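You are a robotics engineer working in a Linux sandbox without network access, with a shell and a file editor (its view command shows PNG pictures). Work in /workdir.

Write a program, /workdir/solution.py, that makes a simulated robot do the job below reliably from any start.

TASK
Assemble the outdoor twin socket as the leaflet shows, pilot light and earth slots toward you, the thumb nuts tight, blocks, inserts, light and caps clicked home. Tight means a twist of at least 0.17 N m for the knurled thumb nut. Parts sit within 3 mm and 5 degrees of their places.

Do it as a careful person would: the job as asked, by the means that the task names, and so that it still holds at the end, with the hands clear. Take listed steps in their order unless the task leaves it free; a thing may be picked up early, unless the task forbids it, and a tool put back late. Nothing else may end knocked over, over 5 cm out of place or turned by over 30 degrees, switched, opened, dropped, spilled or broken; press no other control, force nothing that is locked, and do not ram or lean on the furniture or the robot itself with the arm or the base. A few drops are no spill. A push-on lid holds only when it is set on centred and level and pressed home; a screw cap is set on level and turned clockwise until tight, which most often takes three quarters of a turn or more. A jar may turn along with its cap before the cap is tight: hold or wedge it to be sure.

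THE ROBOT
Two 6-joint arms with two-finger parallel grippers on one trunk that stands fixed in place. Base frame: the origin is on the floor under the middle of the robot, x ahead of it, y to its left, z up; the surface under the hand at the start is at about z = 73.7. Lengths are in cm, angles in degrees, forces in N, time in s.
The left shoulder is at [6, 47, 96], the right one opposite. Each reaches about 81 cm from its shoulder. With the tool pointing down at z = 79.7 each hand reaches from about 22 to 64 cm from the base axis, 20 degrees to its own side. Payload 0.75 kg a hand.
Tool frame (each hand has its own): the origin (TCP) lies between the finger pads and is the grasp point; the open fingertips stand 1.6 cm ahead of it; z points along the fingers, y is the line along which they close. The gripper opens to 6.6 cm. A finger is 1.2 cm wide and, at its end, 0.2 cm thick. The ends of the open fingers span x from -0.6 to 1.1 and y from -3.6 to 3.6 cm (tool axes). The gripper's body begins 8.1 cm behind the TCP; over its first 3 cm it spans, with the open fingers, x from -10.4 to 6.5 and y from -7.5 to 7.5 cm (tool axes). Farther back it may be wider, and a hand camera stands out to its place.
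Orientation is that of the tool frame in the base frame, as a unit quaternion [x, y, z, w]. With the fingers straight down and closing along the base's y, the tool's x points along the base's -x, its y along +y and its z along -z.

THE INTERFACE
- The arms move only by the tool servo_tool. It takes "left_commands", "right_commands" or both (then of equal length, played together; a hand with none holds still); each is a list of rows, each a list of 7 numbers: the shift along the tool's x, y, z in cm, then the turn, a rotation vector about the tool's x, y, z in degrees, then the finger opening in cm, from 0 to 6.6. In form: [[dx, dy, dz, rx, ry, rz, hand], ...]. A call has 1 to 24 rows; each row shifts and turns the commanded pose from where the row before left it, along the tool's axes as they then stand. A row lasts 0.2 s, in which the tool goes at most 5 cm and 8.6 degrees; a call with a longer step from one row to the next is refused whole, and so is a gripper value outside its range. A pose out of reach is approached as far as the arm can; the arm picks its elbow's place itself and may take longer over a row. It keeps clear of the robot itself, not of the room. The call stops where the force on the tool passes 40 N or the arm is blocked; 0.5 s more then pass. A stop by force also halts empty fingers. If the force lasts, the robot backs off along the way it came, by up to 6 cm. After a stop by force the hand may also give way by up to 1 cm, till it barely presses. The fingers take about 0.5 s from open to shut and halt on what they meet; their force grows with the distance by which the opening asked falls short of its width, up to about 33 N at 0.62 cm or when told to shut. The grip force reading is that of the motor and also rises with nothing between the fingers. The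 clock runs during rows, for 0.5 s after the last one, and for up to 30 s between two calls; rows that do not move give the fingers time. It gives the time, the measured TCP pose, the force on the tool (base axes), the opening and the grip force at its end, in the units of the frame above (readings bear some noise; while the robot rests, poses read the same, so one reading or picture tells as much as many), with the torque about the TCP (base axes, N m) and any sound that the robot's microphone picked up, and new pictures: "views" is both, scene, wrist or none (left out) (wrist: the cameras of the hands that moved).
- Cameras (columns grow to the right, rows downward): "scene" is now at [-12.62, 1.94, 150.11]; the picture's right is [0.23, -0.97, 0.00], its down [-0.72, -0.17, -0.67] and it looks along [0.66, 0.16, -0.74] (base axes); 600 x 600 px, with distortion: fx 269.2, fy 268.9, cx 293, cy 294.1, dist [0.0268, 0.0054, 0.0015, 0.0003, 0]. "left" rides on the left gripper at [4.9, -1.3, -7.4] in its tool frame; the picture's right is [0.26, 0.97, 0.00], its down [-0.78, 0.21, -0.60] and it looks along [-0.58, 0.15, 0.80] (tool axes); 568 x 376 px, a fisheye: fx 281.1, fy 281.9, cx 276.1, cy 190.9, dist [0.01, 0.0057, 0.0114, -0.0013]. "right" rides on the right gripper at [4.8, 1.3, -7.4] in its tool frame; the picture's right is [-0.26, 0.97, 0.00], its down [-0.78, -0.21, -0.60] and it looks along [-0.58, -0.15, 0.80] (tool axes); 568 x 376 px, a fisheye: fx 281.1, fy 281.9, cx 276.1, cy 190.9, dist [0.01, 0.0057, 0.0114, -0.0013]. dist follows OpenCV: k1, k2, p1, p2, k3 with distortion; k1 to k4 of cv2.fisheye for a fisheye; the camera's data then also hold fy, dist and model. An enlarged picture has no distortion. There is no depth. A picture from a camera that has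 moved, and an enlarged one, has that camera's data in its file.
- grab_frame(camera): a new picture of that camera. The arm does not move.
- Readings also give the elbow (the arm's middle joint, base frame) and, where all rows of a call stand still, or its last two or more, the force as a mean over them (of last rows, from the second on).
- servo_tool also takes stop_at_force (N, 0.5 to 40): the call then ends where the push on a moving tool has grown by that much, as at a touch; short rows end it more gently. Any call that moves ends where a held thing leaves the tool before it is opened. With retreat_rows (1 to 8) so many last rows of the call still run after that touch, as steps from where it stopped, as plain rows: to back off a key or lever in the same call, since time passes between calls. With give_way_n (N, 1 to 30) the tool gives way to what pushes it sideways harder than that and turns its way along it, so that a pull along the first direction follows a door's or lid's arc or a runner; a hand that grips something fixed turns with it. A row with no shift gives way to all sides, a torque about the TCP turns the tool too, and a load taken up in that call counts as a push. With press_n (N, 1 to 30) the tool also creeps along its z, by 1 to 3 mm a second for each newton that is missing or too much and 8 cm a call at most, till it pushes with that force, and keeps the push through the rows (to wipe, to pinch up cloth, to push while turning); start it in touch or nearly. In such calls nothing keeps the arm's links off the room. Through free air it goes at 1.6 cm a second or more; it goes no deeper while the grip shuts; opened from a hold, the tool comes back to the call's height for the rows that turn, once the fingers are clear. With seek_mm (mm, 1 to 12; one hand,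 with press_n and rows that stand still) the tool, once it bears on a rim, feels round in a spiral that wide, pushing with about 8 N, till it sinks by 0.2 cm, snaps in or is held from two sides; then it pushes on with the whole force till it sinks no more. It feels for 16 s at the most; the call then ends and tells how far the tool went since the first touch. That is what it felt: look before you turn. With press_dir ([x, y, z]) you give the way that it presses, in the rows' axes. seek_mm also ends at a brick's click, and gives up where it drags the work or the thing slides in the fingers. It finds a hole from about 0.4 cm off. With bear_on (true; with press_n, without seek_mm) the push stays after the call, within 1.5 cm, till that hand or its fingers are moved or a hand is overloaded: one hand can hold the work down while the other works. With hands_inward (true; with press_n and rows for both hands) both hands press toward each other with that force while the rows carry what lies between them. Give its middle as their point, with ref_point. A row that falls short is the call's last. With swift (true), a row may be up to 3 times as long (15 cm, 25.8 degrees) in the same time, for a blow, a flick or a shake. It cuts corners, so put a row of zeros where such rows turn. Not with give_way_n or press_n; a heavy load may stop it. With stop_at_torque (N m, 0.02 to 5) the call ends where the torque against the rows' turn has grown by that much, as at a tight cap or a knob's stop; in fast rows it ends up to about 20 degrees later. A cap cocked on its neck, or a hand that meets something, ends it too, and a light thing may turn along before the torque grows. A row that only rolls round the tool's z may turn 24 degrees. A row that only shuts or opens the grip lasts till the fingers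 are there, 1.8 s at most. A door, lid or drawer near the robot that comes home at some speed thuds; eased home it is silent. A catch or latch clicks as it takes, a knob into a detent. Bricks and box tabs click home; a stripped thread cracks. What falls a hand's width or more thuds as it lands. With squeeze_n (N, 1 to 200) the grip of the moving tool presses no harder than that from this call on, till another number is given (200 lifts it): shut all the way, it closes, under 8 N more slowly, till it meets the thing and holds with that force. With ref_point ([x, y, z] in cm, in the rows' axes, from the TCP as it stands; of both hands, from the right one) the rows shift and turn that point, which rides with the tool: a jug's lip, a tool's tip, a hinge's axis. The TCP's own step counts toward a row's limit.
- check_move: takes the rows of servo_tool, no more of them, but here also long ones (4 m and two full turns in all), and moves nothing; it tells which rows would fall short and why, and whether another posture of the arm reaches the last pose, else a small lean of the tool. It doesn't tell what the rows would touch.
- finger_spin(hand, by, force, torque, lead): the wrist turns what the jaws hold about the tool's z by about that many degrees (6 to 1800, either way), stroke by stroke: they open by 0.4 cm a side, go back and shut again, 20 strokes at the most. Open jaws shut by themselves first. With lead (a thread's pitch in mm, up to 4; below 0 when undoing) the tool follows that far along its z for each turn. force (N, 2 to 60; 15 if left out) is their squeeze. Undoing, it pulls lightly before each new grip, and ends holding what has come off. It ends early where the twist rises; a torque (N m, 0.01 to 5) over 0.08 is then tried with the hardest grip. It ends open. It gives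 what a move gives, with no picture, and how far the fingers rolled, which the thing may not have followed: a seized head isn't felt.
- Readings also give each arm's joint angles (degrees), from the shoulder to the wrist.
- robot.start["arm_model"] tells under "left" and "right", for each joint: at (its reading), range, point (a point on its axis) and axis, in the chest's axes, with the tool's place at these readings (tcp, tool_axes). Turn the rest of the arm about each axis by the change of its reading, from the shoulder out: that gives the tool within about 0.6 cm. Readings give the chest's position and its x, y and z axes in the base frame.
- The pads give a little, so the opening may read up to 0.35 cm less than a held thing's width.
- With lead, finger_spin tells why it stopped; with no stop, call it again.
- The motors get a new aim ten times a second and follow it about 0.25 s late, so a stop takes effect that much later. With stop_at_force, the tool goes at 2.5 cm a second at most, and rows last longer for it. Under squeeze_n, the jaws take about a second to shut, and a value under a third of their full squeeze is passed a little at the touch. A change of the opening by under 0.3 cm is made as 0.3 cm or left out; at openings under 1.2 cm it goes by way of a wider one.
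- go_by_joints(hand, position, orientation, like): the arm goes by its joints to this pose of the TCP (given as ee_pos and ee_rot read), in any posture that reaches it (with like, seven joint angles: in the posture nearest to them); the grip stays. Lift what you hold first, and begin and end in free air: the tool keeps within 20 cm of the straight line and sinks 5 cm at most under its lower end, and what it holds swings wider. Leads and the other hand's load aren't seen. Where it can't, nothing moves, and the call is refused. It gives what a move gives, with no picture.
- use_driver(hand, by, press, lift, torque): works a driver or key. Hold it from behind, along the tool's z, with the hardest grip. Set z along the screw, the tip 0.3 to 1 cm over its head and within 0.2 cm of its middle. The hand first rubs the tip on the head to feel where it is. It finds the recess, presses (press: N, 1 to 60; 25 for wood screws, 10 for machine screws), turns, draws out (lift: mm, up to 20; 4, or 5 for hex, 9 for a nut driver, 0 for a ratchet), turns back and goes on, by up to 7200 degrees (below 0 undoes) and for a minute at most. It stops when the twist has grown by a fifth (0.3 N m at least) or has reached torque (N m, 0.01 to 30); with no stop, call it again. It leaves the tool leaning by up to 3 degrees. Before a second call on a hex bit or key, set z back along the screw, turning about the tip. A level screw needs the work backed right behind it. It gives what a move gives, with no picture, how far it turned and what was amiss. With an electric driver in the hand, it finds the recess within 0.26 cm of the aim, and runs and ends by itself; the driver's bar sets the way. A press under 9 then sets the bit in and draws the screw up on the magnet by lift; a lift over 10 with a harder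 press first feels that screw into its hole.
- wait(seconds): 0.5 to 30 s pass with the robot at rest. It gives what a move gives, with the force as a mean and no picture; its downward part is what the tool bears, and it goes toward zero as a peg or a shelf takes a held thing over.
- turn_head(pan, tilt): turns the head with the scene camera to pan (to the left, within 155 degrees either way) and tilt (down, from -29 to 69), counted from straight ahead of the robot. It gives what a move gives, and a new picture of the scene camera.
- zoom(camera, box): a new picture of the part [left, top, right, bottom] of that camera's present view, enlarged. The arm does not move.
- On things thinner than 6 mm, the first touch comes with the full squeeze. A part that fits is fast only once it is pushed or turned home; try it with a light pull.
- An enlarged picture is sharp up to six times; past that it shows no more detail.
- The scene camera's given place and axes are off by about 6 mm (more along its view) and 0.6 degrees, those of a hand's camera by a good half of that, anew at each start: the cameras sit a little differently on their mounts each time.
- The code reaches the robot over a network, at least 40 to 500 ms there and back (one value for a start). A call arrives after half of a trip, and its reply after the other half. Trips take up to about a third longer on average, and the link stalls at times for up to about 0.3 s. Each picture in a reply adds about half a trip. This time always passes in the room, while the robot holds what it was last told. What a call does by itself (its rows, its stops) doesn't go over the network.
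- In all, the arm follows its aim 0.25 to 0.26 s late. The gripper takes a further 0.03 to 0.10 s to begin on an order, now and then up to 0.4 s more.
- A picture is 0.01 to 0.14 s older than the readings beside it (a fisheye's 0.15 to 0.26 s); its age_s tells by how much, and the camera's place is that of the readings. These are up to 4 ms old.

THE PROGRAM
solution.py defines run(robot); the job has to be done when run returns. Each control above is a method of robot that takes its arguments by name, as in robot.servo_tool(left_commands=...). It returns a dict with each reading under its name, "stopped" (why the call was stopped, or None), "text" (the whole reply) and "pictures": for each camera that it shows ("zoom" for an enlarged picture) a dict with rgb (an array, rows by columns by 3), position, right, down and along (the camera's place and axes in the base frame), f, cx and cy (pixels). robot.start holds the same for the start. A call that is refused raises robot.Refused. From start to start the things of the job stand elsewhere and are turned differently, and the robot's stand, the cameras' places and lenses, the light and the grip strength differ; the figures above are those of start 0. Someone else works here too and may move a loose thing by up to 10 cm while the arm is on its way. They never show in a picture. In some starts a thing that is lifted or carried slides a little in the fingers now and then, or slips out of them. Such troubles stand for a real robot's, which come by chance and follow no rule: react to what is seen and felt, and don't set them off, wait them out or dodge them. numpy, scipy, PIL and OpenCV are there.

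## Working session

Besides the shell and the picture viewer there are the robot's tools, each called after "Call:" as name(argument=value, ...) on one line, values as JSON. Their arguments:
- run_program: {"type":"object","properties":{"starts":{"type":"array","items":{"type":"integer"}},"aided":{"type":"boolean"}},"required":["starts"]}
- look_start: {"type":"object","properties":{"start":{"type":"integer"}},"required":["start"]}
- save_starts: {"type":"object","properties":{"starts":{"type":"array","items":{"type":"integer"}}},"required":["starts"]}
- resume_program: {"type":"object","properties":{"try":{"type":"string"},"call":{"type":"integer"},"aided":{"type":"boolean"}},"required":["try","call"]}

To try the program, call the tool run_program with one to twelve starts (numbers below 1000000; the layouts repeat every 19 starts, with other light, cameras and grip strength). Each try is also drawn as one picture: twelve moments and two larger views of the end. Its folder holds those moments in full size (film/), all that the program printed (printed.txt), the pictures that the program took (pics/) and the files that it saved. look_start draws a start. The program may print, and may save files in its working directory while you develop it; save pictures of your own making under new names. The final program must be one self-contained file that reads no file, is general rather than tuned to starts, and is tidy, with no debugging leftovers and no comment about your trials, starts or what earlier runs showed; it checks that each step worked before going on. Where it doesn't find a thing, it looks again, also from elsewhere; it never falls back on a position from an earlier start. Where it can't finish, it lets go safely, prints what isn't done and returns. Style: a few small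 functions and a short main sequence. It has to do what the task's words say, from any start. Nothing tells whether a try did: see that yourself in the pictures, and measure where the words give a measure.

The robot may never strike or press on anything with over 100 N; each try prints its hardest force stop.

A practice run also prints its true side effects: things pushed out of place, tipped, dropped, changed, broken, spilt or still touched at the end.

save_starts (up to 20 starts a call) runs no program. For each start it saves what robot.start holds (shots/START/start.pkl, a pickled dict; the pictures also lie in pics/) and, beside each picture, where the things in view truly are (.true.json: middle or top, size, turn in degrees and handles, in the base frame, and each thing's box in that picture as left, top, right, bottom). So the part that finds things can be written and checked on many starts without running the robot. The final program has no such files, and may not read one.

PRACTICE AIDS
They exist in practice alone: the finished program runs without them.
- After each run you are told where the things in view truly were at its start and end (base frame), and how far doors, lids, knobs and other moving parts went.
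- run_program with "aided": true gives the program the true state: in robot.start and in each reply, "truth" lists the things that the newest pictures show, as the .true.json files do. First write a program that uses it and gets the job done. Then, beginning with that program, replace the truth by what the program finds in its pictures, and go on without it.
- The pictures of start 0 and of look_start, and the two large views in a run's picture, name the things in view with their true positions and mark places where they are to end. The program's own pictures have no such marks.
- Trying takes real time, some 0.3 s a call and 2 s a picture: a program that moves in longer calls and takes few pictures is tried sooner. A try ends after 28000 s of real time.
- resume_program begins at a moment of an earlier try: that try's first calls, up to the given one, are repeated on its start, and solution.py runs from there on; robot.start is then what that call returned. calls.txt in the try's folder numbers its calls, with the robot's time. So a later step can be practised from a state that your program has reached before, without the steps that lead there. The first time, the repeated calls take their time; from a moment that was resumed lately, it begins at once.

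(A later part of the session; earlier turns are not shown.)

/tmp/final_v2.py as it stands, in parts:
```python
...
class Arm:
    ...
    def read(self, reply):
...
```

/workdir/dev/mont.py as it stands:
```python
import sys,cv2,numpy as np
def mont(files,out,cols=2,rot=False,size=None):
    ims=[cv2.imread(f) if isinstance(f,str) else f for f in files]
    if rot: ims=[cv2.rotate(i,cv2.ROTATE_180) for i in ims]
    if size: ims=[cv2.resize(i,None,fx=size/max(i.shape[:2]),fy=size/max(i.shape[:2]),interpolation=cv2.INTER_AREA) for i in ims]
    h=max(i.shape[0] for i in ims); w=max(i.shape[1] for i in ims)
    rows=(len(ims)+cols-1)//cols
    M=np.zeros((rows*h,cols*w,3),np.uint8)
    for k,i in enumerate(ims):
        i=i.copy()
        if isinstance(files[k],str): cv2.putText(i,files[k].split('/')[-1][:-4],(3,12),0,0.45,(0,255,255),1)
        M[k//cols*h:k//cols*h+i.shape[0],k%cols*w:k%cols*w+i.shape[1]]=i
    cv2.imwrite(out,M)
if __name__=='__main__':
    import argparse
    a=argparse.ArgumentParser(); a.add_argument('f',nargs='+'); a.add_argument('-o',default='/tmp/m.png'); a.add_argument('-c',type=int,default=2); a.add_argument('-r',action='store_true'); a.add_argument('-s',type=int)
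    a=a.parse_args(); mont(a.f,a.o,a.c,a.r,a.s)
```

View /tmp/end038.png

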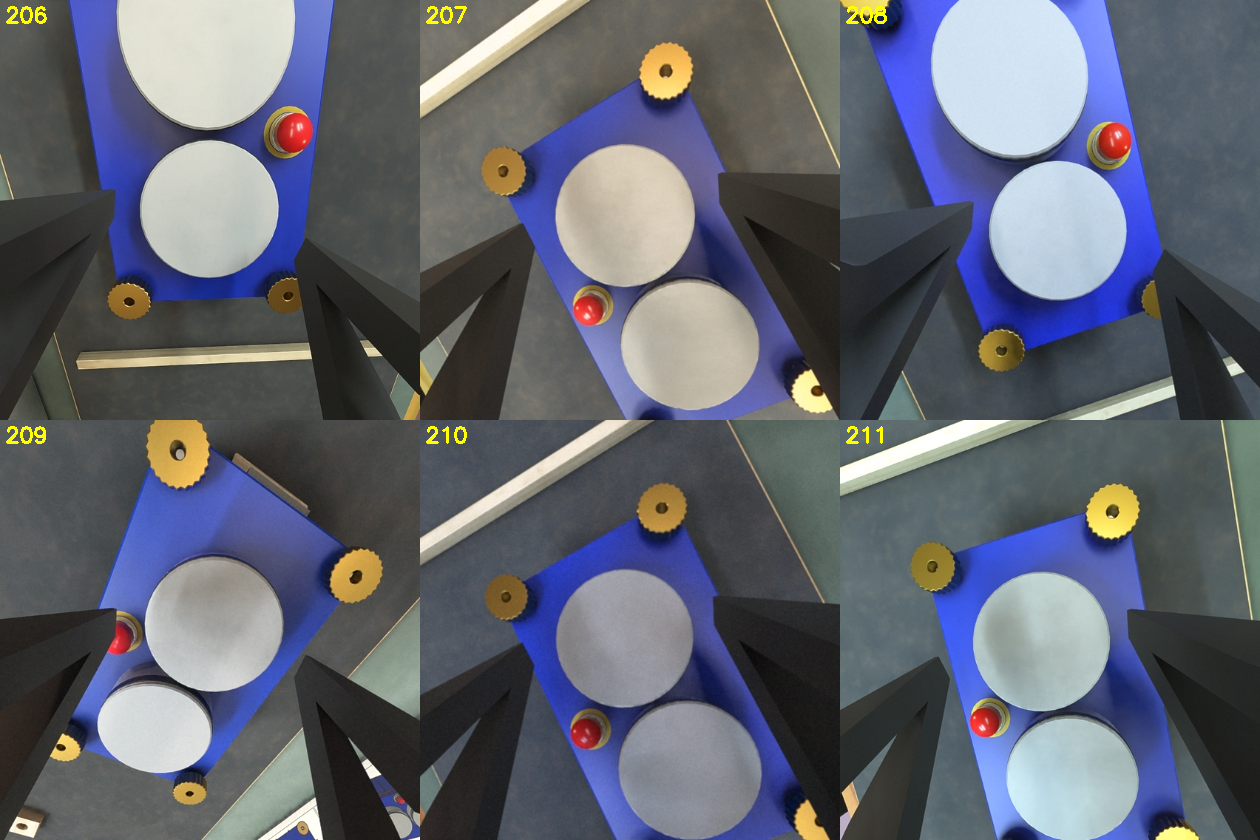

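Call:
run_program(starts=[212,213,214,215,216,217,218], aided=false)

```text
start 212: the program ran to its end; ended at 2028 s after 1078 calls; force stops 0; side effects: none; picture: runs/039_start212/film.png
truly, at the start (base frame, cm): orange gasket middle [41.8, 28.9, 76.1], turned -97.0 degrees; blue socket panel middle [56.7, 27.1, 76.8], turned -97.0 degrees; grey cable grommet middle [36.3, -7.8, 76.2], turned 116.0 degrees; grey cable grommet middle [59.4, 3.8, 76.2], turned -125.0 degrees; red terminal block middle [30.0, -23.5, 75.4], turned 37.0 degrees; blue terminal block middle [29.1, -14.6, 75.4], turned -65.0 degrees; green terminal block middle [33.4, -11.3, 75.8], turned -97.0 degrees; knurled thumb nut middle [51.5, -11.1, 75.3], turned -124.0 degrees; knurled thumb nut middle [35.7, -1.8, 75.3], turned 135.0 degrees; knurled thumb nut middle [45.7, -21.9, 75.3], turned -97.0 degrees; knurled thumb nut middle [40.1, -27.5, 75.3], turned 152.0 degrees; cream socket insert middle [44.2, -34.6, 75.5], turned -23.0 degrees; grey weather cap middle [58.7, -6.2, 75.9], turned -111.0 degrees; cream socket insert middle [56.8, -26.9, 76.3], turned 41.0 degrees; grey weather cap middle [37.5, 6.6, 75.9], turned 22.0 degrees; red pilot light middle [36.9, -19.8, 75.4], turned -116.0 degrees
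truly, at the end (base frame, cm): orange gasket middle [48.9, 3.9, 80.7], turned -97.0 degrees; blue socket panel middle [48.9, 3.9, 81.9], turned -97.0 degrees; grey cable grommet middle [48.0, -4.3, 78.9], turned -97.0 degrees; grey cable grommet middle [50.0, 12.2, 78.9], turned -97.0 degrees; red terminal block middle [49.5, 8.3, 76.3], turned -97.0 degrees; blue terminal block middle [49.0, 3.9, 76.3], turned -97.0 degrees; green terminal block middle [48.4, -0.5, 76.3], turned -97.0 degrees; knurled thumb nut middle [52.1, -4.1, 82.4], turned -89.0 degrees; knurled thumb nut middle [45.8, 12.0, 82.4], turned 45.0 degrees; knurled thumb nut middle [53.9, 11.0, 82.4], turned -7.0 degrees; knurled thumb nut middle [44.0, -3.1, 82.4], turned -101.0 degrees; cream socket insert middle [49.2, 6.8, 82.3], turned -97.0 degrees; grey weather cap middle [49.2, 6.8, 83.0], turned -97.0 degrees; grey weather cap middle [48.5, 0.9, 83.0], turned -117.0 degrees; red pilot light middle [45.3, 4.3, 81.9], turned -155.0 degrees; white face plate middle [46.8, -66.9, 75.4], turned -97.0 degrees
blue block: clicked
red block: clicked
green block: clicked
grommet: down and level
grommet: down and level
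gasket: down and level
panel: down and level
nut: tight at 0.38 N m
nut: tight at 0.33 N m
nut: tight at 0.28 N m
nut: tight at 0.33 N m
insert: clicked
insert: clicked
  Setback: it is not where it was.
light: clicked
cap: clicked
cap: clicked
The socket is assembled.

start 213: the program ran to its end; ended at 4536 s after 2300 calls; force stops 0; side effects: none; picture: runs/039_start213/film.png
truly, at the start (base frame, cm): orange gasket middle [36.3, 29.0, 76.9], turned -85.0 degrees; blue socket panel middle [51.3, 30.3, 77.6], turned -85.0 degrees; grey cable grommet middle [57.3, 2.9, 77.0], turned 141.0 degrees; grey cable grommet middle [44.7, -5.9, 77.0], turned 6.0 degrees; red terminal block middle [37.0, -28.8, 76.2], turned -128.0 degrees; blue terminal block middle [32.9, -22.8, 76.2], turned -149.0 degrees; green terminal block middle [32.6, -13.8, 76.2], turned 122.0 degrees; knurled thumb nut middle [62.1, -12.6, 76.1], turned -8.0 degrees; knurled thumb nut middle [62.9, -4.6, 76.1], turned -141.0 degrees; knurled thumb nut middle [45.0, -26.9, 76.1], turned -26.0 degrees; knurled thumb nut middle [49.8, -28.5, 76.1], turned 161.0 degrees; cream socket insert middle [61.0, 16.6, 77.1], turned -80.0 degrees; grey weather cap middle [63.1, -19.5, 76.7], turned 135.0 degrees; cream socket insert middle [52.3, -35.2, 76.1], turned 141.0 degrees; grey weather cap middle [32.9, -2.7, 76.7], turned 173.0 degrees; red pilot light middle [46.4, -17.4, 76.2], turned -36.0 degrees
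truly, at the end (base frame, cm): orange gasket middle [45.4, 6.6, 81.5], turned 98.0 degrees; blue socket panel middle [45.4, 6.6, 82.7], turned -82.0 degrees; grey cable grommet middle [44.3, 14.8, 79.7], turned 98.0 degrees; grey cable grommet middle [46.7, -1.7, 79.7], turned -82.0 degrees; red terminal block middle [44.9, 10.9, 77.1], turned 99.0 degrees; blue terminal block middle [45.5, 6.6, 77.1], turned -82.0 degrees; green terminal block middle [46.1, 2.2, 77.1], turned -82.0 degrees; knurled thumb nut middle [50.7, -0.3, 83.2], turned 32.0 degrees; knurled thumb nut middle [40.3, 13.5, 83.2], turned 123.0 degrees; knurled thumb nut middle [48.5, 14.7, 83.2], turned 14.0 degrees; knurled thumb nut middle [42.6, -1.5, 83.2], turned -120.0 degrees; cream socket insert middle [45.9, 3.6, 83.1], turned -82.0 degrees; grey weather cap middle [61.7, -18.0, 76.7], turned 139.0 degrees; cream socket insert middle [54.3, -43.4, 76.1], turned 135.0 degrees; grey weather cap middle [30.5, -3.0, 76.7], turned 177.0 degrees; red pilot light middle [44.6, -16.7, 76.3], turned 57.0 degrees
blue block: clicked
red block: clicked
green block: clicked
grommet: down and level
  Setback: it is not where it was.
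  Setback: it is not where it was.
  Setback: it is not in the fingers.
  Setback: it is not in the fingers.
  Setback: it is not where it was.
  Setback: it is not where it was.
  Setback: it is not where it was.
grommet: down and level
gasket: down and level
panel: down and level
nut: tight at 0.34 N m
nut: tight at 0.29 N m
nut: tight at 0.31 N m
nut: tight at 0.31 N m
insert: clicked
  Setback: it is not where it was.
  Setback: it is not where it was.
  Setback: it is not where it was.
  Setback: it is not where it was.
  Setback: out of reach.
  Setback: out of reach.
  Setback: out of reach.
  Setback: it is not where it was.
  Setback: out of reach.
  Setback: out of reach.
Not done: insert, light, cap, cap

start 214: the program ran to its end; ended at 2062 s after 1157 calls; force stops 0; side effects: none; picture: runs/039_start214/film.png
truly, at the start (base frame, cm): orange gasket middle [38.5, 27.7, 77.3], turned -91.0 degrees; blue socket panel middle [53.5, 27.4, 78.1], turned -91.0 degrees; grey cable grommet middle [33.6, -34.4, 75.4], turned 129.0 degrees; grey cable grommet middle [63.0, -32.1, 76.9], turned 108.0 degrees; red terminal block middle [34.0, -15.0, 76.7], turned 140.0 degrees; blue terminal block middle [29.3, -29.9, 76.7], turned -110.0 degrees; green terminal block middle [30.4, -20.4, 76.7], turned -149.0 degrees; knurled thumb nut middle [48.2, -33.6, 76.0], turned -179.0 degrees; knurled thumb nut middle [50.7, -13.0, 76.5], turned -78.0 degrees; knurled thumb nut middle [48.0, -26.8, 76.5], turned -149.0 degrees; knurled thumb nut middle [41.9, -22.6, 76.5], turned -172.0 degrees; cream socket insert middle [57.3, 4.4, 77.6], turned 71.0 degrees; grey weather cap middle [55.0, -28.2, 77.2], turned 122.0 degrees; cream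 socket insert middle [33.7, 3.5, 77.6], turned -71.0 degrees; grey weather cap middle [34.9, -7.5, 77.2], turned -112.0 degrees; red pilot light middle [43.9, -28.0, 76.7], turned 41.0 degrees
truly, at the end (base frame, cm): orange gasket middle [48.1, 3.5, 81.9], turned -91.0 degrees; blue socket panel middle [48.1, 3.5, 83.2], turned -91.0 degrees; grey cable grommet middle [48.0, -4.9, 80.1], turned -91.0 degrees; red terminal block middle [48.2, 7.9, 77.5], turned 89.0 degrees; blue terminal block middle [48.1, 3.5, 77.5], turned 90.0 degrees; green terminal block middle [48.0, -0.9, 77.5], turned -91.0 degrees; knurled thumb nut middle [43.9, -4.0, 83.6], turned -14.0 degrees; knurled thumb nut middle [44.2, 11.2, 83.6], turned 81.0 degrees; knurled thumb nut middle [52.4, 11.0, 83.6], turned -1.0 degrees; knurled thumb nut middle [52.1, -4.2, 83.6], turned -18.0 degrees; cream socket insert middle [48.1, 6.5, 83.5], turned -91.0 degrees; grey weather cap middle [48.1, 6.5, 84.3], turned -89.0 degrees; cream socket insert middle [48.0, 0.5, 83.5], turned -91.0 degrees; grey weather cap middle [48.0, 0.5, 84.3], turned 39.0 degrees; red pilot light middle [44.5, 3.6, 83.2], turned -114.0 degrees; white face plate middle [53.4, -67.1, 76.6], turned -91.0 degrees
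  Setback: it is not where it was.
blue block: clicked
red block: clicked
green block: clicked
grommet: down and level
grommet: down and level
gasket: down and level
panel: down and level
nut: tight at 0.36 N m
  Setback: stopped in row 1 (right hand): the held thing left the tool; the commanded pose is now the measured one.
nut: tight at 0.23 N m
nut: tight at 0.31 N m
nut: tight at 0.27 N m
insert: clicked
insert: clicked
light: clicked
cap: clicked
cap: clicked
The socket is assembled.

start 215: the program ran to its end; ended at 1848 s after 1009 calls; force stops 0; side effects: none; picture: runs/039_start215/film.png
truly, at the start (base frame, cm): orange gasket middle [34.1, 27.8, 75.7], turned -91.0 degrees; blue socket panel middle [49.1, 27.5, 76.5], turned -91.0 degrees; grey cable grommet middle [37.6, -17.7, 75.8], turned 99.0 degrees; grey cable grommet middle [55.2, 2.0, 75.8], turned -87.0 degrees; red terminal block middle [29.9, -21.4, 75.1], turned 163.0 degrees; blue terminal block middle [26.1, -28.9, 75.1], turned 27.0 degrees; green terminal block middle [27.0, -13.4, 75.1], turned -125.0 degrees; knurled thumb nut middle [55.9, -21.5, 74.9], turned 80.0 degrees; knurled thumb nut middle [27.1, -6.0, 74.9], turned 77.0 degrees; knurled thumb nut middle [41.9, -19.9, 74.9], turned -101.0 degrees; knurled thumb nut middle [40.8, -27.6, 74.9], turned 56.0 degrees; cream socket insert middle [44.7, -36.1, 75.0], turned 8.0 degrees; grey weather cap middle [35.9, -11.5, 75.5], turned 82.0 degrees; cream socket insert middle [49.8, -18.4, 76.0], turned -116.0 degrees; grey weather cap middle [30.2, 0.8, 75.5], turned -150.0 degrees; red pilot light middle [39.1, -23.4, 75.1], turned -19.0 degrees
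truly, at the end (base frame, cm): orange gasket middle [43.5, 3.6, 80.3], turned -91.0 degrees; blue socket panel middle [43.5, 3.6, 81.6], turned -91.0 degrees; grey cable grommet middle [43.4, -4.8, 78.5], turned 89.0 degrees; grey cable grommet middle [43.7, 11.9, 78.5], turned -91.0 degrees; red terminal block middle [43.6, 7.9, 75.9], turned 89.0 degrees; blue terminal block middle [43.5, 3.5, 75.9], turned 89.0 degrees; green terminal block middle [43.5, -0.9, 75.9], turned -91.0 degrees; knurled thumb nut middle [47.8, 11.1, 82.0], turned -111.0 degrees; knurled thumb nut middle [39.6, 11.2, 82.0], turned 113.0 degrees; knurled thumb nut middle [47.5, -4.1, 82.0], turned -42.0 degrees; knurled thumb nut middle [39.3, -4.0, 82.0], turned -159.0 degrees; cream socket insert middle [43.6, 6.6, 81.9], turned -91.0 degrees; grey weather cap middle [43.6, 6.6, 82.6], turned -7.0 degrees; cream socket insert middle [43.5, 0.6, 81.9], turned -91.0 degrees; grey weather cap middle [43.5, 0.6, 82.6], turned 46.0 degrees; red pilot light middle [39.9, 3.6, 81.5], turned -165.0 degrees
  Setback: no grasp takes it to its place.
  Setback: no grasp takes it to its place.
  Setback: no grasp takes it to its place.
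blue block: clicked
red block: clicked
green block: clicked
grommet: down and level
grommet: down and level
gasket: down and level
panel: down and level
nut: tight at 0.26 N m
nut: tight at 0.30 N m
nut: tight at 0.28 N m
nut: tight at 0.31 N m
insert: clicked
insert: clicked
light: clicked
cap: clicked
cap: clicked
The socket is assembled.

start 216: the program ran to its end; ended at 2441 s after 1057 calls; force stops 0; side effects: none; picture: runs/039_start216/film.png
truly, at the start (base frame, cm): orange gasket middle [41.3, 30.8, 76.6], turned -92.0 degrees; blue socket panel middle [56.3, 30.2, 77.4], turned -92.0 degrees; grey cable grommet middle [55.0, -14.8, 76.7], turned -41.0 degrees; grey cable grommet middle [32.9, -0.6, 76.7], turned -38.0 degrees; red terminal block middle [32.0, -15.1, 76.0], turned 21.0 degrees; blue terminal block middle [35.7, -22.0, 76.4], turned -92.0 degrees; green terminal block middle [36.1, -10.0, 76.4], turned -92.0 degrees; knurled thumb nut middle [61.9, -10.1, 75.8], turned 143.0 degrees; knurled thumb nut middle [41.8, -32.8, 74.8], turned 106.0 degrees; knurled thumb nut middle [49.3, -19.6, 75.8], turned -92.0 degrees; knurled thumb nut middle [47.9, -23.4, 75.8], turned 74.0 degrees; cream socket insert middle [63.3, 5.9, 76.9], turned 122.0 degrees; grey weather cap middle [57.6, -25.4, 76.4], turned -92.0 degrees; cream socket insert middle [33.1, -31.0, 75.9], turned -76.0 degrees; grey weather cap middle [36.6, 7.9, 76.4], turned 12.0 degrees; red pilot light middle [40.3, -25.6, 76.0], turned -104.0 degrees
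truly, at the end (base frame, cm): orange gasket middle [50.4, 6.4, 81.2], turned -92.0 degrees; blue socket panel middle [50.4, 6.4, 82.5], turned -92.0 degrees; grey cable grommet middle [50.1, -2.0, 79.4], turned -92.0 degrees; grey cable grommet middle [50.7, 14.7, 79.4], turned 88.0 degrees; red terminal block middle [50.6, 10.8, 76.8], turned 88.0 degrees; blue terminal block middle [50.4, 6.4, 76.8], turned -92.0 degrees; green terminal block middle [50.3, 2.0, 76.8], turned -92.0 degrees; knurled thumb nut middle [46.6, 14.2, 82.9], turned 12.0 degrees; knurled thumb nut middle [46.0, -1.0, 82.9], turned 48.0 degrees; knurled thumb nut middle [54.2, -1.4, 82.9], turned 39.0 degrees; knurled thumb nut middle [54.8, 13.8, 82.9], turned 168.0 degrees; cream socket insert middle [50.3, 3.4, 82.8], turned -93.0 degrees; grey weather cap middle [50.6, 9.4, 83.5], turned 178.0 degrees; cream socket insert middle [50.6, 9.4, 82.8], turned -92.0 degrees; grey weather cap middle [50.3, 3.4, 83.5], turned -153.0 degrees; red pilot light middle [46.8, 6.6, 82.4], turned 145.0 degrees
blue block: clicked
red block: clicked
green block: clicked
grommet: down and level
grommet: down and level
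gasket: down and level
panel: down and level
nut: tight at 0.31 N m
nut: tight at 0.32 N m
nut: tight at 0.33 N m
nut: tight at 0.40 N m
insert: clicked
insert: clicked
light: clicked
cap: clicked
cap: clicked
The socket is assembled.

start 217: the program ran to its end; ended at 2147 s after 1214 calls; force stops 0; side effects: none; picture: runs/039_start217/film.png
truly, at the start (base frame, cm): orange gasket middle [37.1, 27.8, 76.5], turned -87.0 degrees; blue socket panel middle [52.1, 28.7, 77.2], turned -87.0 degrees; grey cable grommet middle [50.8, -14.3, 76.6], turned 51.0 degrees; grey cable grommet middle [35.1, -35.0, 75.6], turned -71.0 degrees; red terminal block middle [34.0, -22.7, 75.8], turned 153.0 degrees; blue terminal block middle [33.1, -15.4, 75.8], turned -83.0 degrees; green terminal block middle [31.9, -27.9, 75.8], turned 169.0 degrees; knurled thumb nut middle [37.7, 15.9, 75.7], turned 131.0 degrees; knurled thumb nut middle [58.8, 11.7, 75.7], turned 41.0 degrees; knurled thumb nut middle [50.0, -21.5, 75.7], turned -87.0 degrees; knurled thumb nut middle [50.2, -29.3, 75.7], turned -108.0 degrees; cream socket insert middle [57.4, -8.2, 76.7], turned 25.0 degrees; grey weather cap middle [63.0, -26.2, 76.3], turned 25.0 degrees; cream socket insert middle [39.4, -7.7, 76.7], turned 44.0 degrees; grey weather cap middle [59.6, 0.9, 76.3], turned 22.0 degrees; red pilot light middle [43.9, -30.0, 75.8], turned -15.0 degrees
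truly, at the end (base frame, cm): orange gasket middle [48.6, 4.5, 81.1], turned -87.0 degrees; blue socket panel middle [48.6, 4.5, 82.3], turned -86.0 degrees; grey cable grommet middle [49.1, -3.8, 79.3], turned 93.0 degrees; red terminal block middle [48.4, 8.9, 76.7], turned 93.0 degrees; blue terminal block middle [48.6, 4.5, 76.7], turned -86.0 degrees; green terminal block middle [48.8, 0.1, 76.7], turned -86.0 degrees; knurled thumb nut middle [52.3, 12.3, 82.8], turned 3.0 degrees; knurled thumb nut middle [44.1, 11.9, 82.8], turned -65.0 degrees; knurled thumb nut middle [53.1, -2.9, 82.8], turned -134.0 degrees; knurled thumb nut middle [44.9, -3.3, 82.8], turned -36.0 degrees; grey weather cap middle [48.4, 7.5, 83.4], turned -154.0 degrees; cream socket insert middle [48.8, 1.5, 82.7], turned -86.0 degrees; grey weather cap middle [48.8, 1.5, 83.4], turned 68.0 degrees; red pilot light middle [45.0, 4.2, 82.3], turned 163.0 degrees
  Setback: it is not in the fingers.
blue block: clicked
red block: clicked
green block: clicked
grommet: down and level
grommet: down and level
gasket: down and level
panel: down and level
  Setback: stopped in row 13 (left hand): the held thing left the tool; the commanded pose is now the measured one.
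  Setback: it is not where it was.
nut: tight at 0.30 N m
nut: tight at 0.24 N m
nut: tight at 0.26 N m
nut: tight at 0.29 N m
insert: clicked
insert: clicked
  Setback: it is not where it was.
light: clicked
cap: clicked
cap: clicked
The socket is assembled.

start 218: the program ran to its end; ended at 1868 s after 954 calls; force stops 0; side effects: none; picture: runs/039_start218/film.png
truly, at the start (base frame, cm): orange gasket middle [37.5, 29.2, 75.6], turned -87.0 degrees; blue socket panel middle [52.4, 29.9, 76.3], turned -87.0 degrees; grey cable grommet middle [44.7, 16.9, 75.7], turned 48.0 degrees; grey cable grommet middle [33.9, 3.7, 75.7], turned -15.0 degrees; red terminal block middle [32.8, -27.1, 74.9], turned -54.0 degrees; blue terminal block middle [35.3, -23.1, 74.9], turned 176.0 degrees; green terminal block middle [37.1, -13.4, 74.9], turned 91.0 degrees; knurled thumb nut middle [33.8, 17.5, 74.8], turned 110.0 degrees; knurled thumb nut middle [36.8, -6.4, 74.8], turned -105.0 degrees; knurled thumb nut middle [40.6, -25.7, 74.8], turned 170.0 degrees; knurled thumb nut middle [45.7, -19.9, 74.8], turned 107.0 degrees; cream socket insert middle [64.1, -32.5, 74.8], turned 39.0 degrees; grey weather cap middle [49.6, -31.9, 75.1], turned 12.0 degrees; cream socket insert middle [49.6, -14.0, 75.8], turned -68.0 degrees; grey weather cap middle [34.4, 9.5, 75.4], turned -87.0 degrees; red pilot light middle [49.6, -19.4, 74.9], turned -78.0 degrees
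truly, at the end (base frame, cm): orange gasket middle [48.5, 5.7, 80.2], turned -87.0 degrees; blue socket panel middle [48.6, 5.6, 81.4], turned -87.0 degrees; grey cable grommet middle [48.2, 14.0, 78.3], turned 92.0 degrees; grey cable grommet middle [49.0, -2.6, 78.3], turned -88.0 degrees; red terminal block middle [48.4, 10.1, 75.7], turned -87.0 degrees; blue terminal block middle [48.6, 5.7, 75.7], turned 93.0 degrees; green terminal block middle [48.8, 1.3, 75.7], turned 93.0 degrees; knurled thumb nut middle [44.2, 13.1, 81.9], turned -136.0 degrees; knurled thumb nut middle [53.0, -1.7, 81.9], turned 8.0 degrees; knurled thumb nut middle [44.8, -2.1, 81.9], turned -97.0 degrees; knurled thumb nut middle [52.4, 13.5, 81.9], turned -82.0 degrees; grey weather cap middle [48.5, 8.6, 82.5], turned 176.0 degrees; grey weather cap middle [48.7, 2.6, 82.5], turned 78.0 degrees; red pilot light middle [45.0, 5.5, 81.4], turned -148.0 degrees
blue block: clicked
red block: clicked
green block: clicked
grommet: down and level
grommet: down and level
gasket: down and level
panel: down and level
nut: tight at 0.31 N m
nut: tight at 0.34 N m
nut: tight at 0.31 N m
nut: tight at 0.36 N m
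insert: clicked
insert: clicked
light: clicked
cap: clicked
cap: clicked
The socket is assembled.
```

```bash
cd /workdir; cp /tmp/final_v2.py dev/final_v2.py; cp -r src /tmp/src_v2; python - <<'E'
import glob,os,re,json,numpy as np
f=sorted(glob.glob('runs/039_start213/pics/*.png'),key=lambda n:int(re.match(r'\d+',os.path.basename(n)).group()))
print(len(f)); print(open(f[-1][:-3]+'json').read()[:400])
out=[]
for n in f:
    j=json.load(open(n[:-3]+'json')); p=np.array(j['position']); 
    k=int(re.match(r'\d+',os.path.basename(n)).group())
    out.append('%d%s'%(k,'h' if p[2]>130 else ''))
print(' '.join(out[-330:]))
E
```

```text
807
{"position": [-12.83, 0.01, 149.49], "right": [0.0007, -1.0, 0.0], "down": [-0.7881, -0.0005, -0.6155], "along": [0.6155, 0.0004, -0.7881], "f": 1559.6, "cx": 1176.0, "cy": -81.6, "age_s": 0.027}
1431 1436 1441 1446 1451 1456 1462 1467 1472 1477 1482 1487 1496 1498 1503 1507 1516 1523 1528 1532 1536 1543 1547 1554 1560 1566 1572 1579 1584 1591 1593 1598 1601 1604 1610 1613 1620 1626 1631 1637 1642 1647 1652 1657 1665 1671 1676 1681 1686 1692 1703 1707 1712 1716 1721 1729 1733 1735 1739 1743h 1744h 1745h 1746h 1748 1751h 1752h 1753h 1754h 1755h 1756h 1757h 1758h 1759h 1762 1766 1769 1774 1776 1778 1781 1783 1785 1787 1789 1791 1793 1798 1801 1803 1806 1809 1812 1816 1820 1823 1826h 1827h 1828h 1829h 1830h 1831h 1832h 1833h 1834h 1837 1841 1844 1849 1851 1853 1855 1857 1859 1861 1864 1866 1868 1873 1876 1878 1881 1885 1888 1890 1892 1894 1898h 1899h 1900h 1901h 1903 1905h 1906h 1907h 1908h 1909h 1910h 1911h 1912h 1913h 1917 1921 1924 1929 1931 1933 1935 1937 1939 1941 1943 1945 1947 1953 1956 1958 1961 1965 1968 1970 1973 1976 1978 1981 1985 1988 1992 1998h 1999h 2000h 2001h 2005 2009h 2010h 2011h 2012h 2013h 2014h 2015h 2016h 2017h 2021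 2025 2028 2033 2035 2037 2039 2041 2043 2045 2047 2050 2052 2057 2061 2063 2066 2070 2073 2075 2078 2081 2083 2086 2090 2093 2095 2098h 2099h 2100h 2101h 2102h 2103h 2104h 2105h 2106h 2109 2111 2113 2119 2121 2123 2125 2127 2129 2131 2133 2135 2140h 2141h 2142h 2143h 2146 2150h 2151h 2152h 2153h 2154h 2155h 2156h 2157h 2158h 2162 2166 2169 2174 2176 2178 2180 2182 2184 2186 2188 2190 2192 2197 2201 2204 2207 2211 2214 2216 2219 2222 2224 2228 2234h 2235h 2236h 2237h 2240 2246h 2247h 2248h 2249h 2251 2253h 2254h 2255h 2256h 2257h 2258h 2259h 2260h 2261h 2265 2267 2269 2275 2277 2279 2281 2283 2285 2287 2289 2292 2294 2299 2302 2304 2307 2311 2314 2316 2319 2323 2326 2331h 2332h 2333h 2334h 2336 2339 2343 2348h 2349h 2350h 2351h 2354 2360h 2361h 2362h 2363h 2366 2372h 2373h 2374h 2375h
```

```bash
cd /workdir; P=runs/039_start213/pics; python dev/mont.py $(for n in 1733 1735 1739 1748 1751 1752 1756 1783 1785 1787 1789 1791 1793 1890 1892 1894 1903 2240 2251 2336; do ls $P/${n}_*.png; done) -c 5 -s 340
```

```text
(no output)
```

View /tmp/m.png

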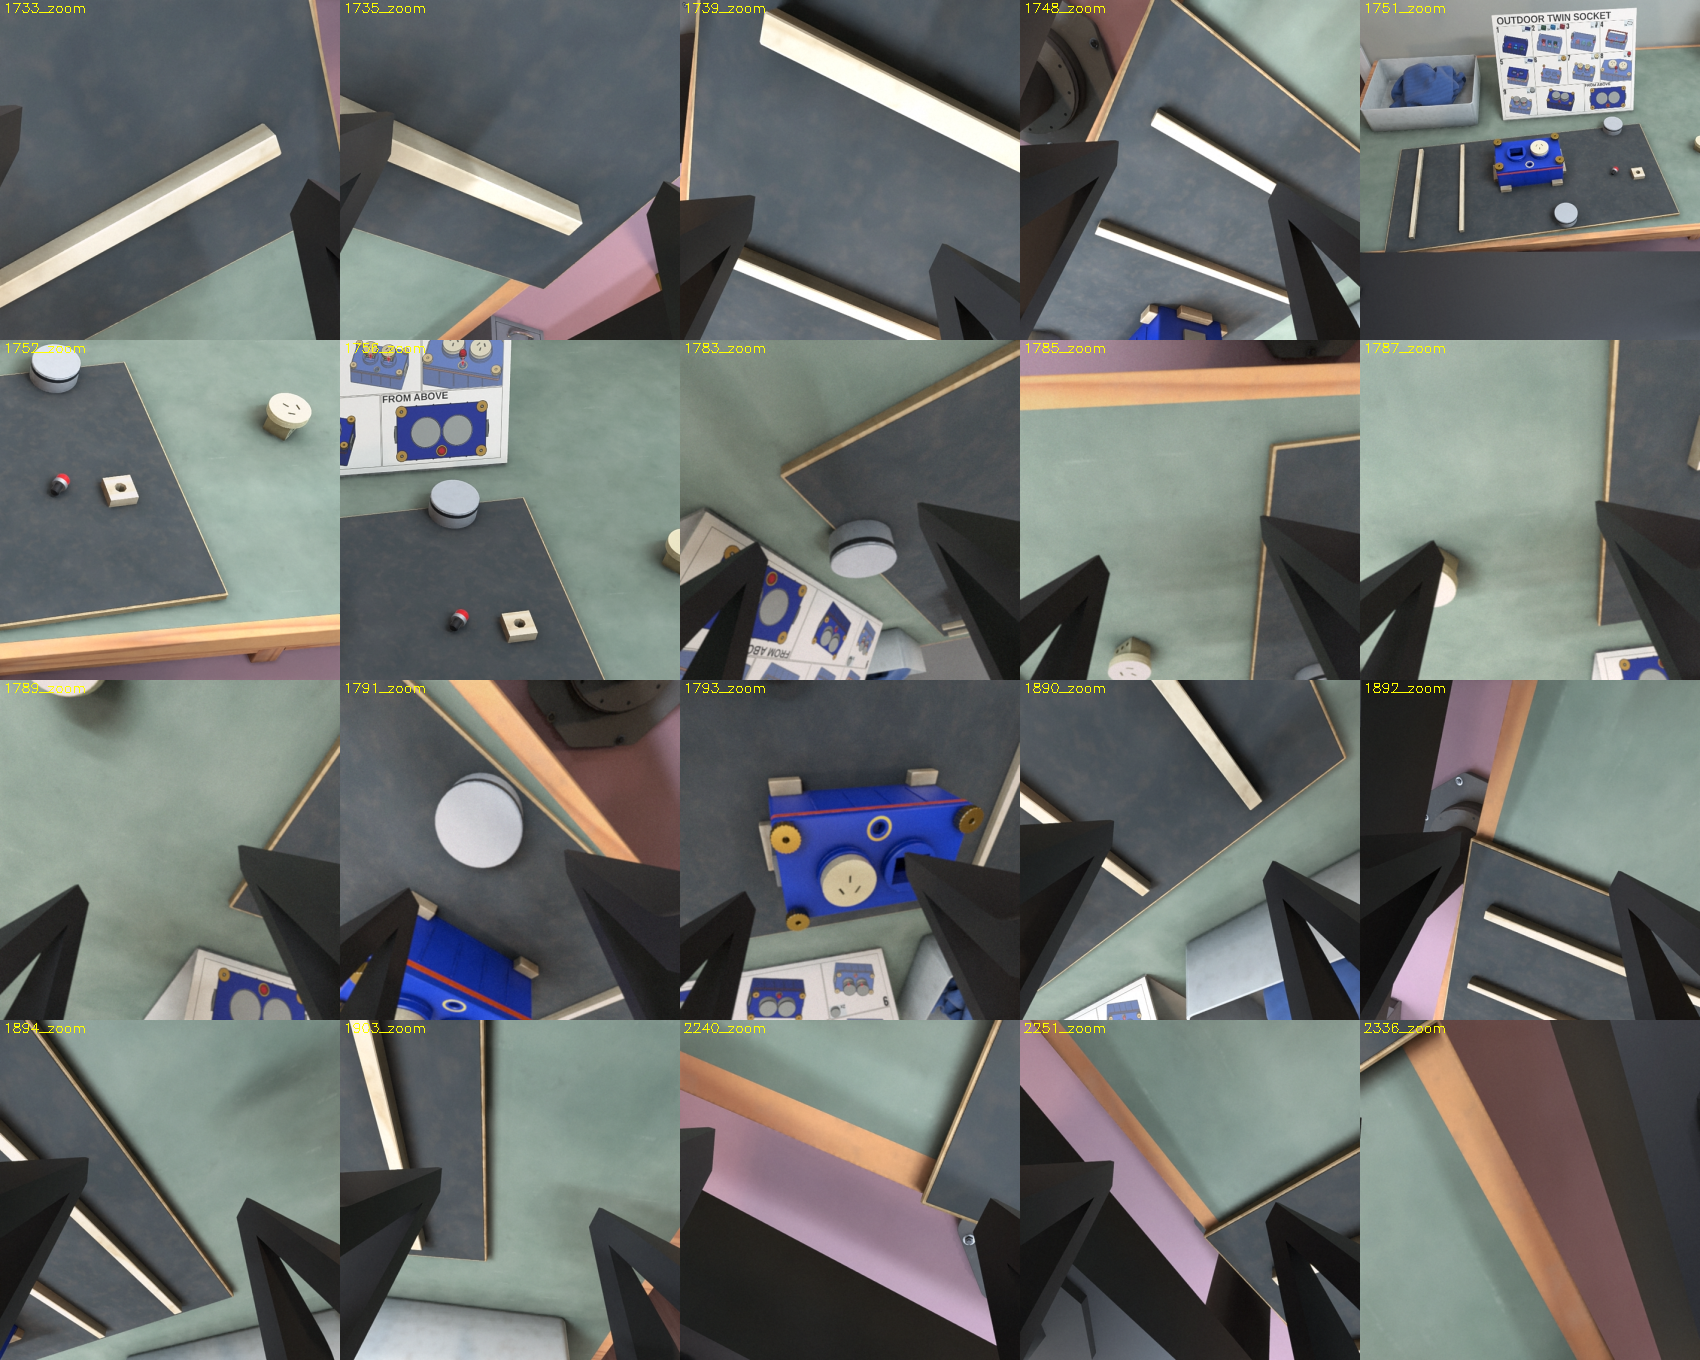

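```bash
cd /workdir; cat > dev/piclist.py <<'E'
import glob,os,re,json,sys,numpy as np
f=sorted(glob.glob('runs/%s/pics/*.png'%sys.argv[1]),key=lambda n:int(re.match(r'\d+',os.path.basename(n)).group()))
out=[]
for n in f:
    k=int(re.match(r'\d+',os.path.basename(n)).group())
    if not int(sys.argv[2])<=k<=int(sys.argv[3]): continue
    j=json.load(open(n[:-3]+'json')); p=np.array(j['position'])
    out.append('%dh'%k if p[2]>130 else '%d(%d,%d)'%(k,p[0],p[1]))
print(' '.join(out))
E
python dev/piclist.py 039_start213 0 1150
```

```text
0h 0(22,7) 0(37,-28) 4h 5h 6h 7h 8h 9h 10h 11h 12h 13h 14h 15h 16h 17h 18h 19h 24(47,0) 28(33,8) 33(36,14) 37(47,14) 41(45,21) 45(38,2) 53(48,-3) 57(39,1) 61(40,-3) 65(37,-2) 69(49,-2) 72(34,11) 76(47,-3) 85(48,12) 88(26,-3) 95(43,-18) 97(51,-16) 100(27,-28) 102(40,-26) 104(56,-35) 107(30,-44) 109(41,-37) 111(53,-35) 114(28,-6) 116(39,-6) 123(56,14) 127(28,24) 129(35,21) 133(43,23) 136(21,32) 138(33,29) 141(46,31) 143(25,31) 145(34,35) 147(45,39) 151(49,14) 164h 165h 166h 167h 168h 169h 170h 171h 172h 173h 174h 175h 176h 177h 178h 179h 184(44,-2) 187(30,9) 190(41,12) 195(33,11) 198(45,16) 201(46,15) 208(45,-2) 211(38,-3) 214(41,-5) 218(30,-1) 222(41,-1) 225(33,12) 232(46,12) 235(47,23) 238(24,-3) 244(37,-15) 246(49,-15) 248(27,-29) 250(38,-25) 253(55,-34) 255(30,-44) 257(41,-40) 259(52,-34) 261(26,-6) 263(35,-2) 270(46,8) 273(20,11) 275(31,19) 278(45,22) 283(21,37) 286(31,36) 288(42,32) 291(19,31) 294(30,34) 297(40,41) 301(57,8) 307(54,4) 313(54,4) 318(31,9) 330(25,-25) 333(26,-13) 339(26,-12) 343(30,4) 353(23,4) 359(28,8) 365(28,8) 370(41,4) 373(41,4) 382(41,4) 387(28,-30) 391(37,-28) 396(37,-28) 400(35,-18) 407(33,-25) 410(39,-21) 415(40,-21) 420(29,8) 432(27,20) 435(30,15) 440(30,15) 445(43,13) 449(42,13) 459(42,13) 465(28,-20) 468(27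,-14) 475(27,-14) 478(34,-12) 485(30,-16) 488(40,-14) 493(40,-14) 497(25,3) 506(27,4) 513(33,5) 519(33,5) 523(47,0) 527(47,0) 536(47,0) 541(26,4) 544(31,12) 549(31,12) 552(41,12) 555(41,12) 562(41,12) 567(28,-35) 569(27,-25) 572(38,-35) 575(35,-28) 579h 580h 581h 582h 583h 584h 585h 586h 587h 588h 589h 590h 592(27,-38) 594h 595h 596h 597h 598h 599h 600h 601h 602h 606(46,12) 609(48,23) 612(30,0) 618(39,-15) 620(48,-10) 622(25,-24) 624(36,-24) 626(55,-34) 628(29,-43) 630(41,-41) 632(52,-34) 634(26,-6) 636(34,-2) 643(52,16) 646(27,24) 648(35,25) 651(44,21) 655(22,36) 658(31,36) 660(43,36) 662(26,49) 664(31,49) 666(40,48) 669(30,38) 673(33,27) 675(46,31) 679(33,45) 683h 684h 685h 686h 687h 688h 689h 690h 691h 692h 693h 694h 696(32,44) 700(29,32) 704(41,31) 709(37,41) 719h 720h 721h 722h 723h 724h 725h 726h 727h 728h 729h 731(29,41) 733h 734h 735h 736h 737h 738h 739h 740h 741h 745(46,11) 749(48,23) 752(33,0) 758(37,-15) 760(48,-10) 762(27,-29) 764(38,-25) 766(55,-34) 768(30,-44) 770(40,-37) 772(55,-39) 775(36,-7) 777(42,-6) 783(52,16) 787(25,24) 789(33,22) 792(44,21) 796(19,21) 798(29,26) 800(41,30) 802(24,29) 804(35,31) 806(42,36) 808(32,22) 811(41,15) 815(37,26) 826h 827h 828h 829h 831h 832h 833h 834h 835h 836h 837h 840(29,23) 843h 844h 845h 846h 847h 848h 849h 850h 851h 855(46,12) 859(48,23) 862(29,0) 867(35,-14) 869(48,-10) 871(29,-32) 873(42,-30) 875(55,-34) 878(29,-42) 880(41,-40) 882(54,-37) 884(27,-6) 886(35,-2) 892(46,8) 895(20,10) 897(32,20) 900(45,22) 904(17,25) 907(29,30) 909(42,32) 912(19,31) 915(29,35) 917(40,42) 920(41,42) 923(51,49) 927(44,54) 931(42,42) 935h 936h 937h 938h 939h 940h 941h 942h 943h 944h 945h 946h 948(36,42) 950(37,42) 953(46,35) 956(45,51) 960(41,43) 964h 965h 966h 967h 968h 969h 970h 971h 972h 973h 974h 975h 977(35,42) 979h 980h 982h 983h 984h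 985h 986h 987h 988h 992(46,12) 996(48,23) 1000(30,0) 1005(37,-14) 1007(49,-15) 1009(26,-27) 1011(36,-24) 1013(58,-35) 1015(30,-44) 1017(41,-40) 1019(52,-33) 1021(21,-1) 1023(34,-1) 1030(46,8) 1033(24,23) 1035(35,25) 1038(44,21) 1041(24,35) 1043(31,35) 1045(42,32) 1047(21,33) 1050(29,44) 1054(27,30) 1058(28,42) 1062h 1063h 1064h 1065h 1066h 1067h 1068h 1069h 1070h 1071h 1072h 1073h 1075(27,50) 1077h 1078h 1079h 1080h 1081h 1082h 1083h 1084h 1085h 1090(46,12) 1094(48,23) 1098(35,2) 1103(37,-13) 1105(49,-15) 1107(26,-29) 1109(41,-30) 1111(55,-34) 1113(29,-43) 1115(41,-41) 1117(52,-33) 1119(31,-8) 1121(42,-6) 1127(46,8) 1131(20,21) 1134(32,19) 1138(47,26) 1141(32,36) 1143(39,39) 1146(47,39) 1149(26,49)
```

```bash
cd /workdir; P=runs/039_start213/pics; python dev/piclist.py 039_start213 1150 1290; python dev/mont.py $(for n in 011 012 016 171 172 176 594 595 599 567 592 628; do ls $P/${n}_*.png; done) -c 4 -s 430
```

```text
1151(31,50) 1153(40,48) 1158(34,-7) 1162(42,-2) 1167(42,-2) 1172(48,-1) 1175(48,-1) 1182(48,-1) 1188(18,34) 1191(38,26) 1197(38,26) 1201(38,9) 1208(38,9) 1211(38,9) 1219(38,9) 1221(32,31) 1223(42,36) 1228(42,36) 1231(41,11) 1235(41,11) 1243(41,12) 1249(59,-7) 1254(59,-4) 1260(59,-3) 1265(30,-8) 1275(30,-16) 1281(33,-11) 1287(34,-11)
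```

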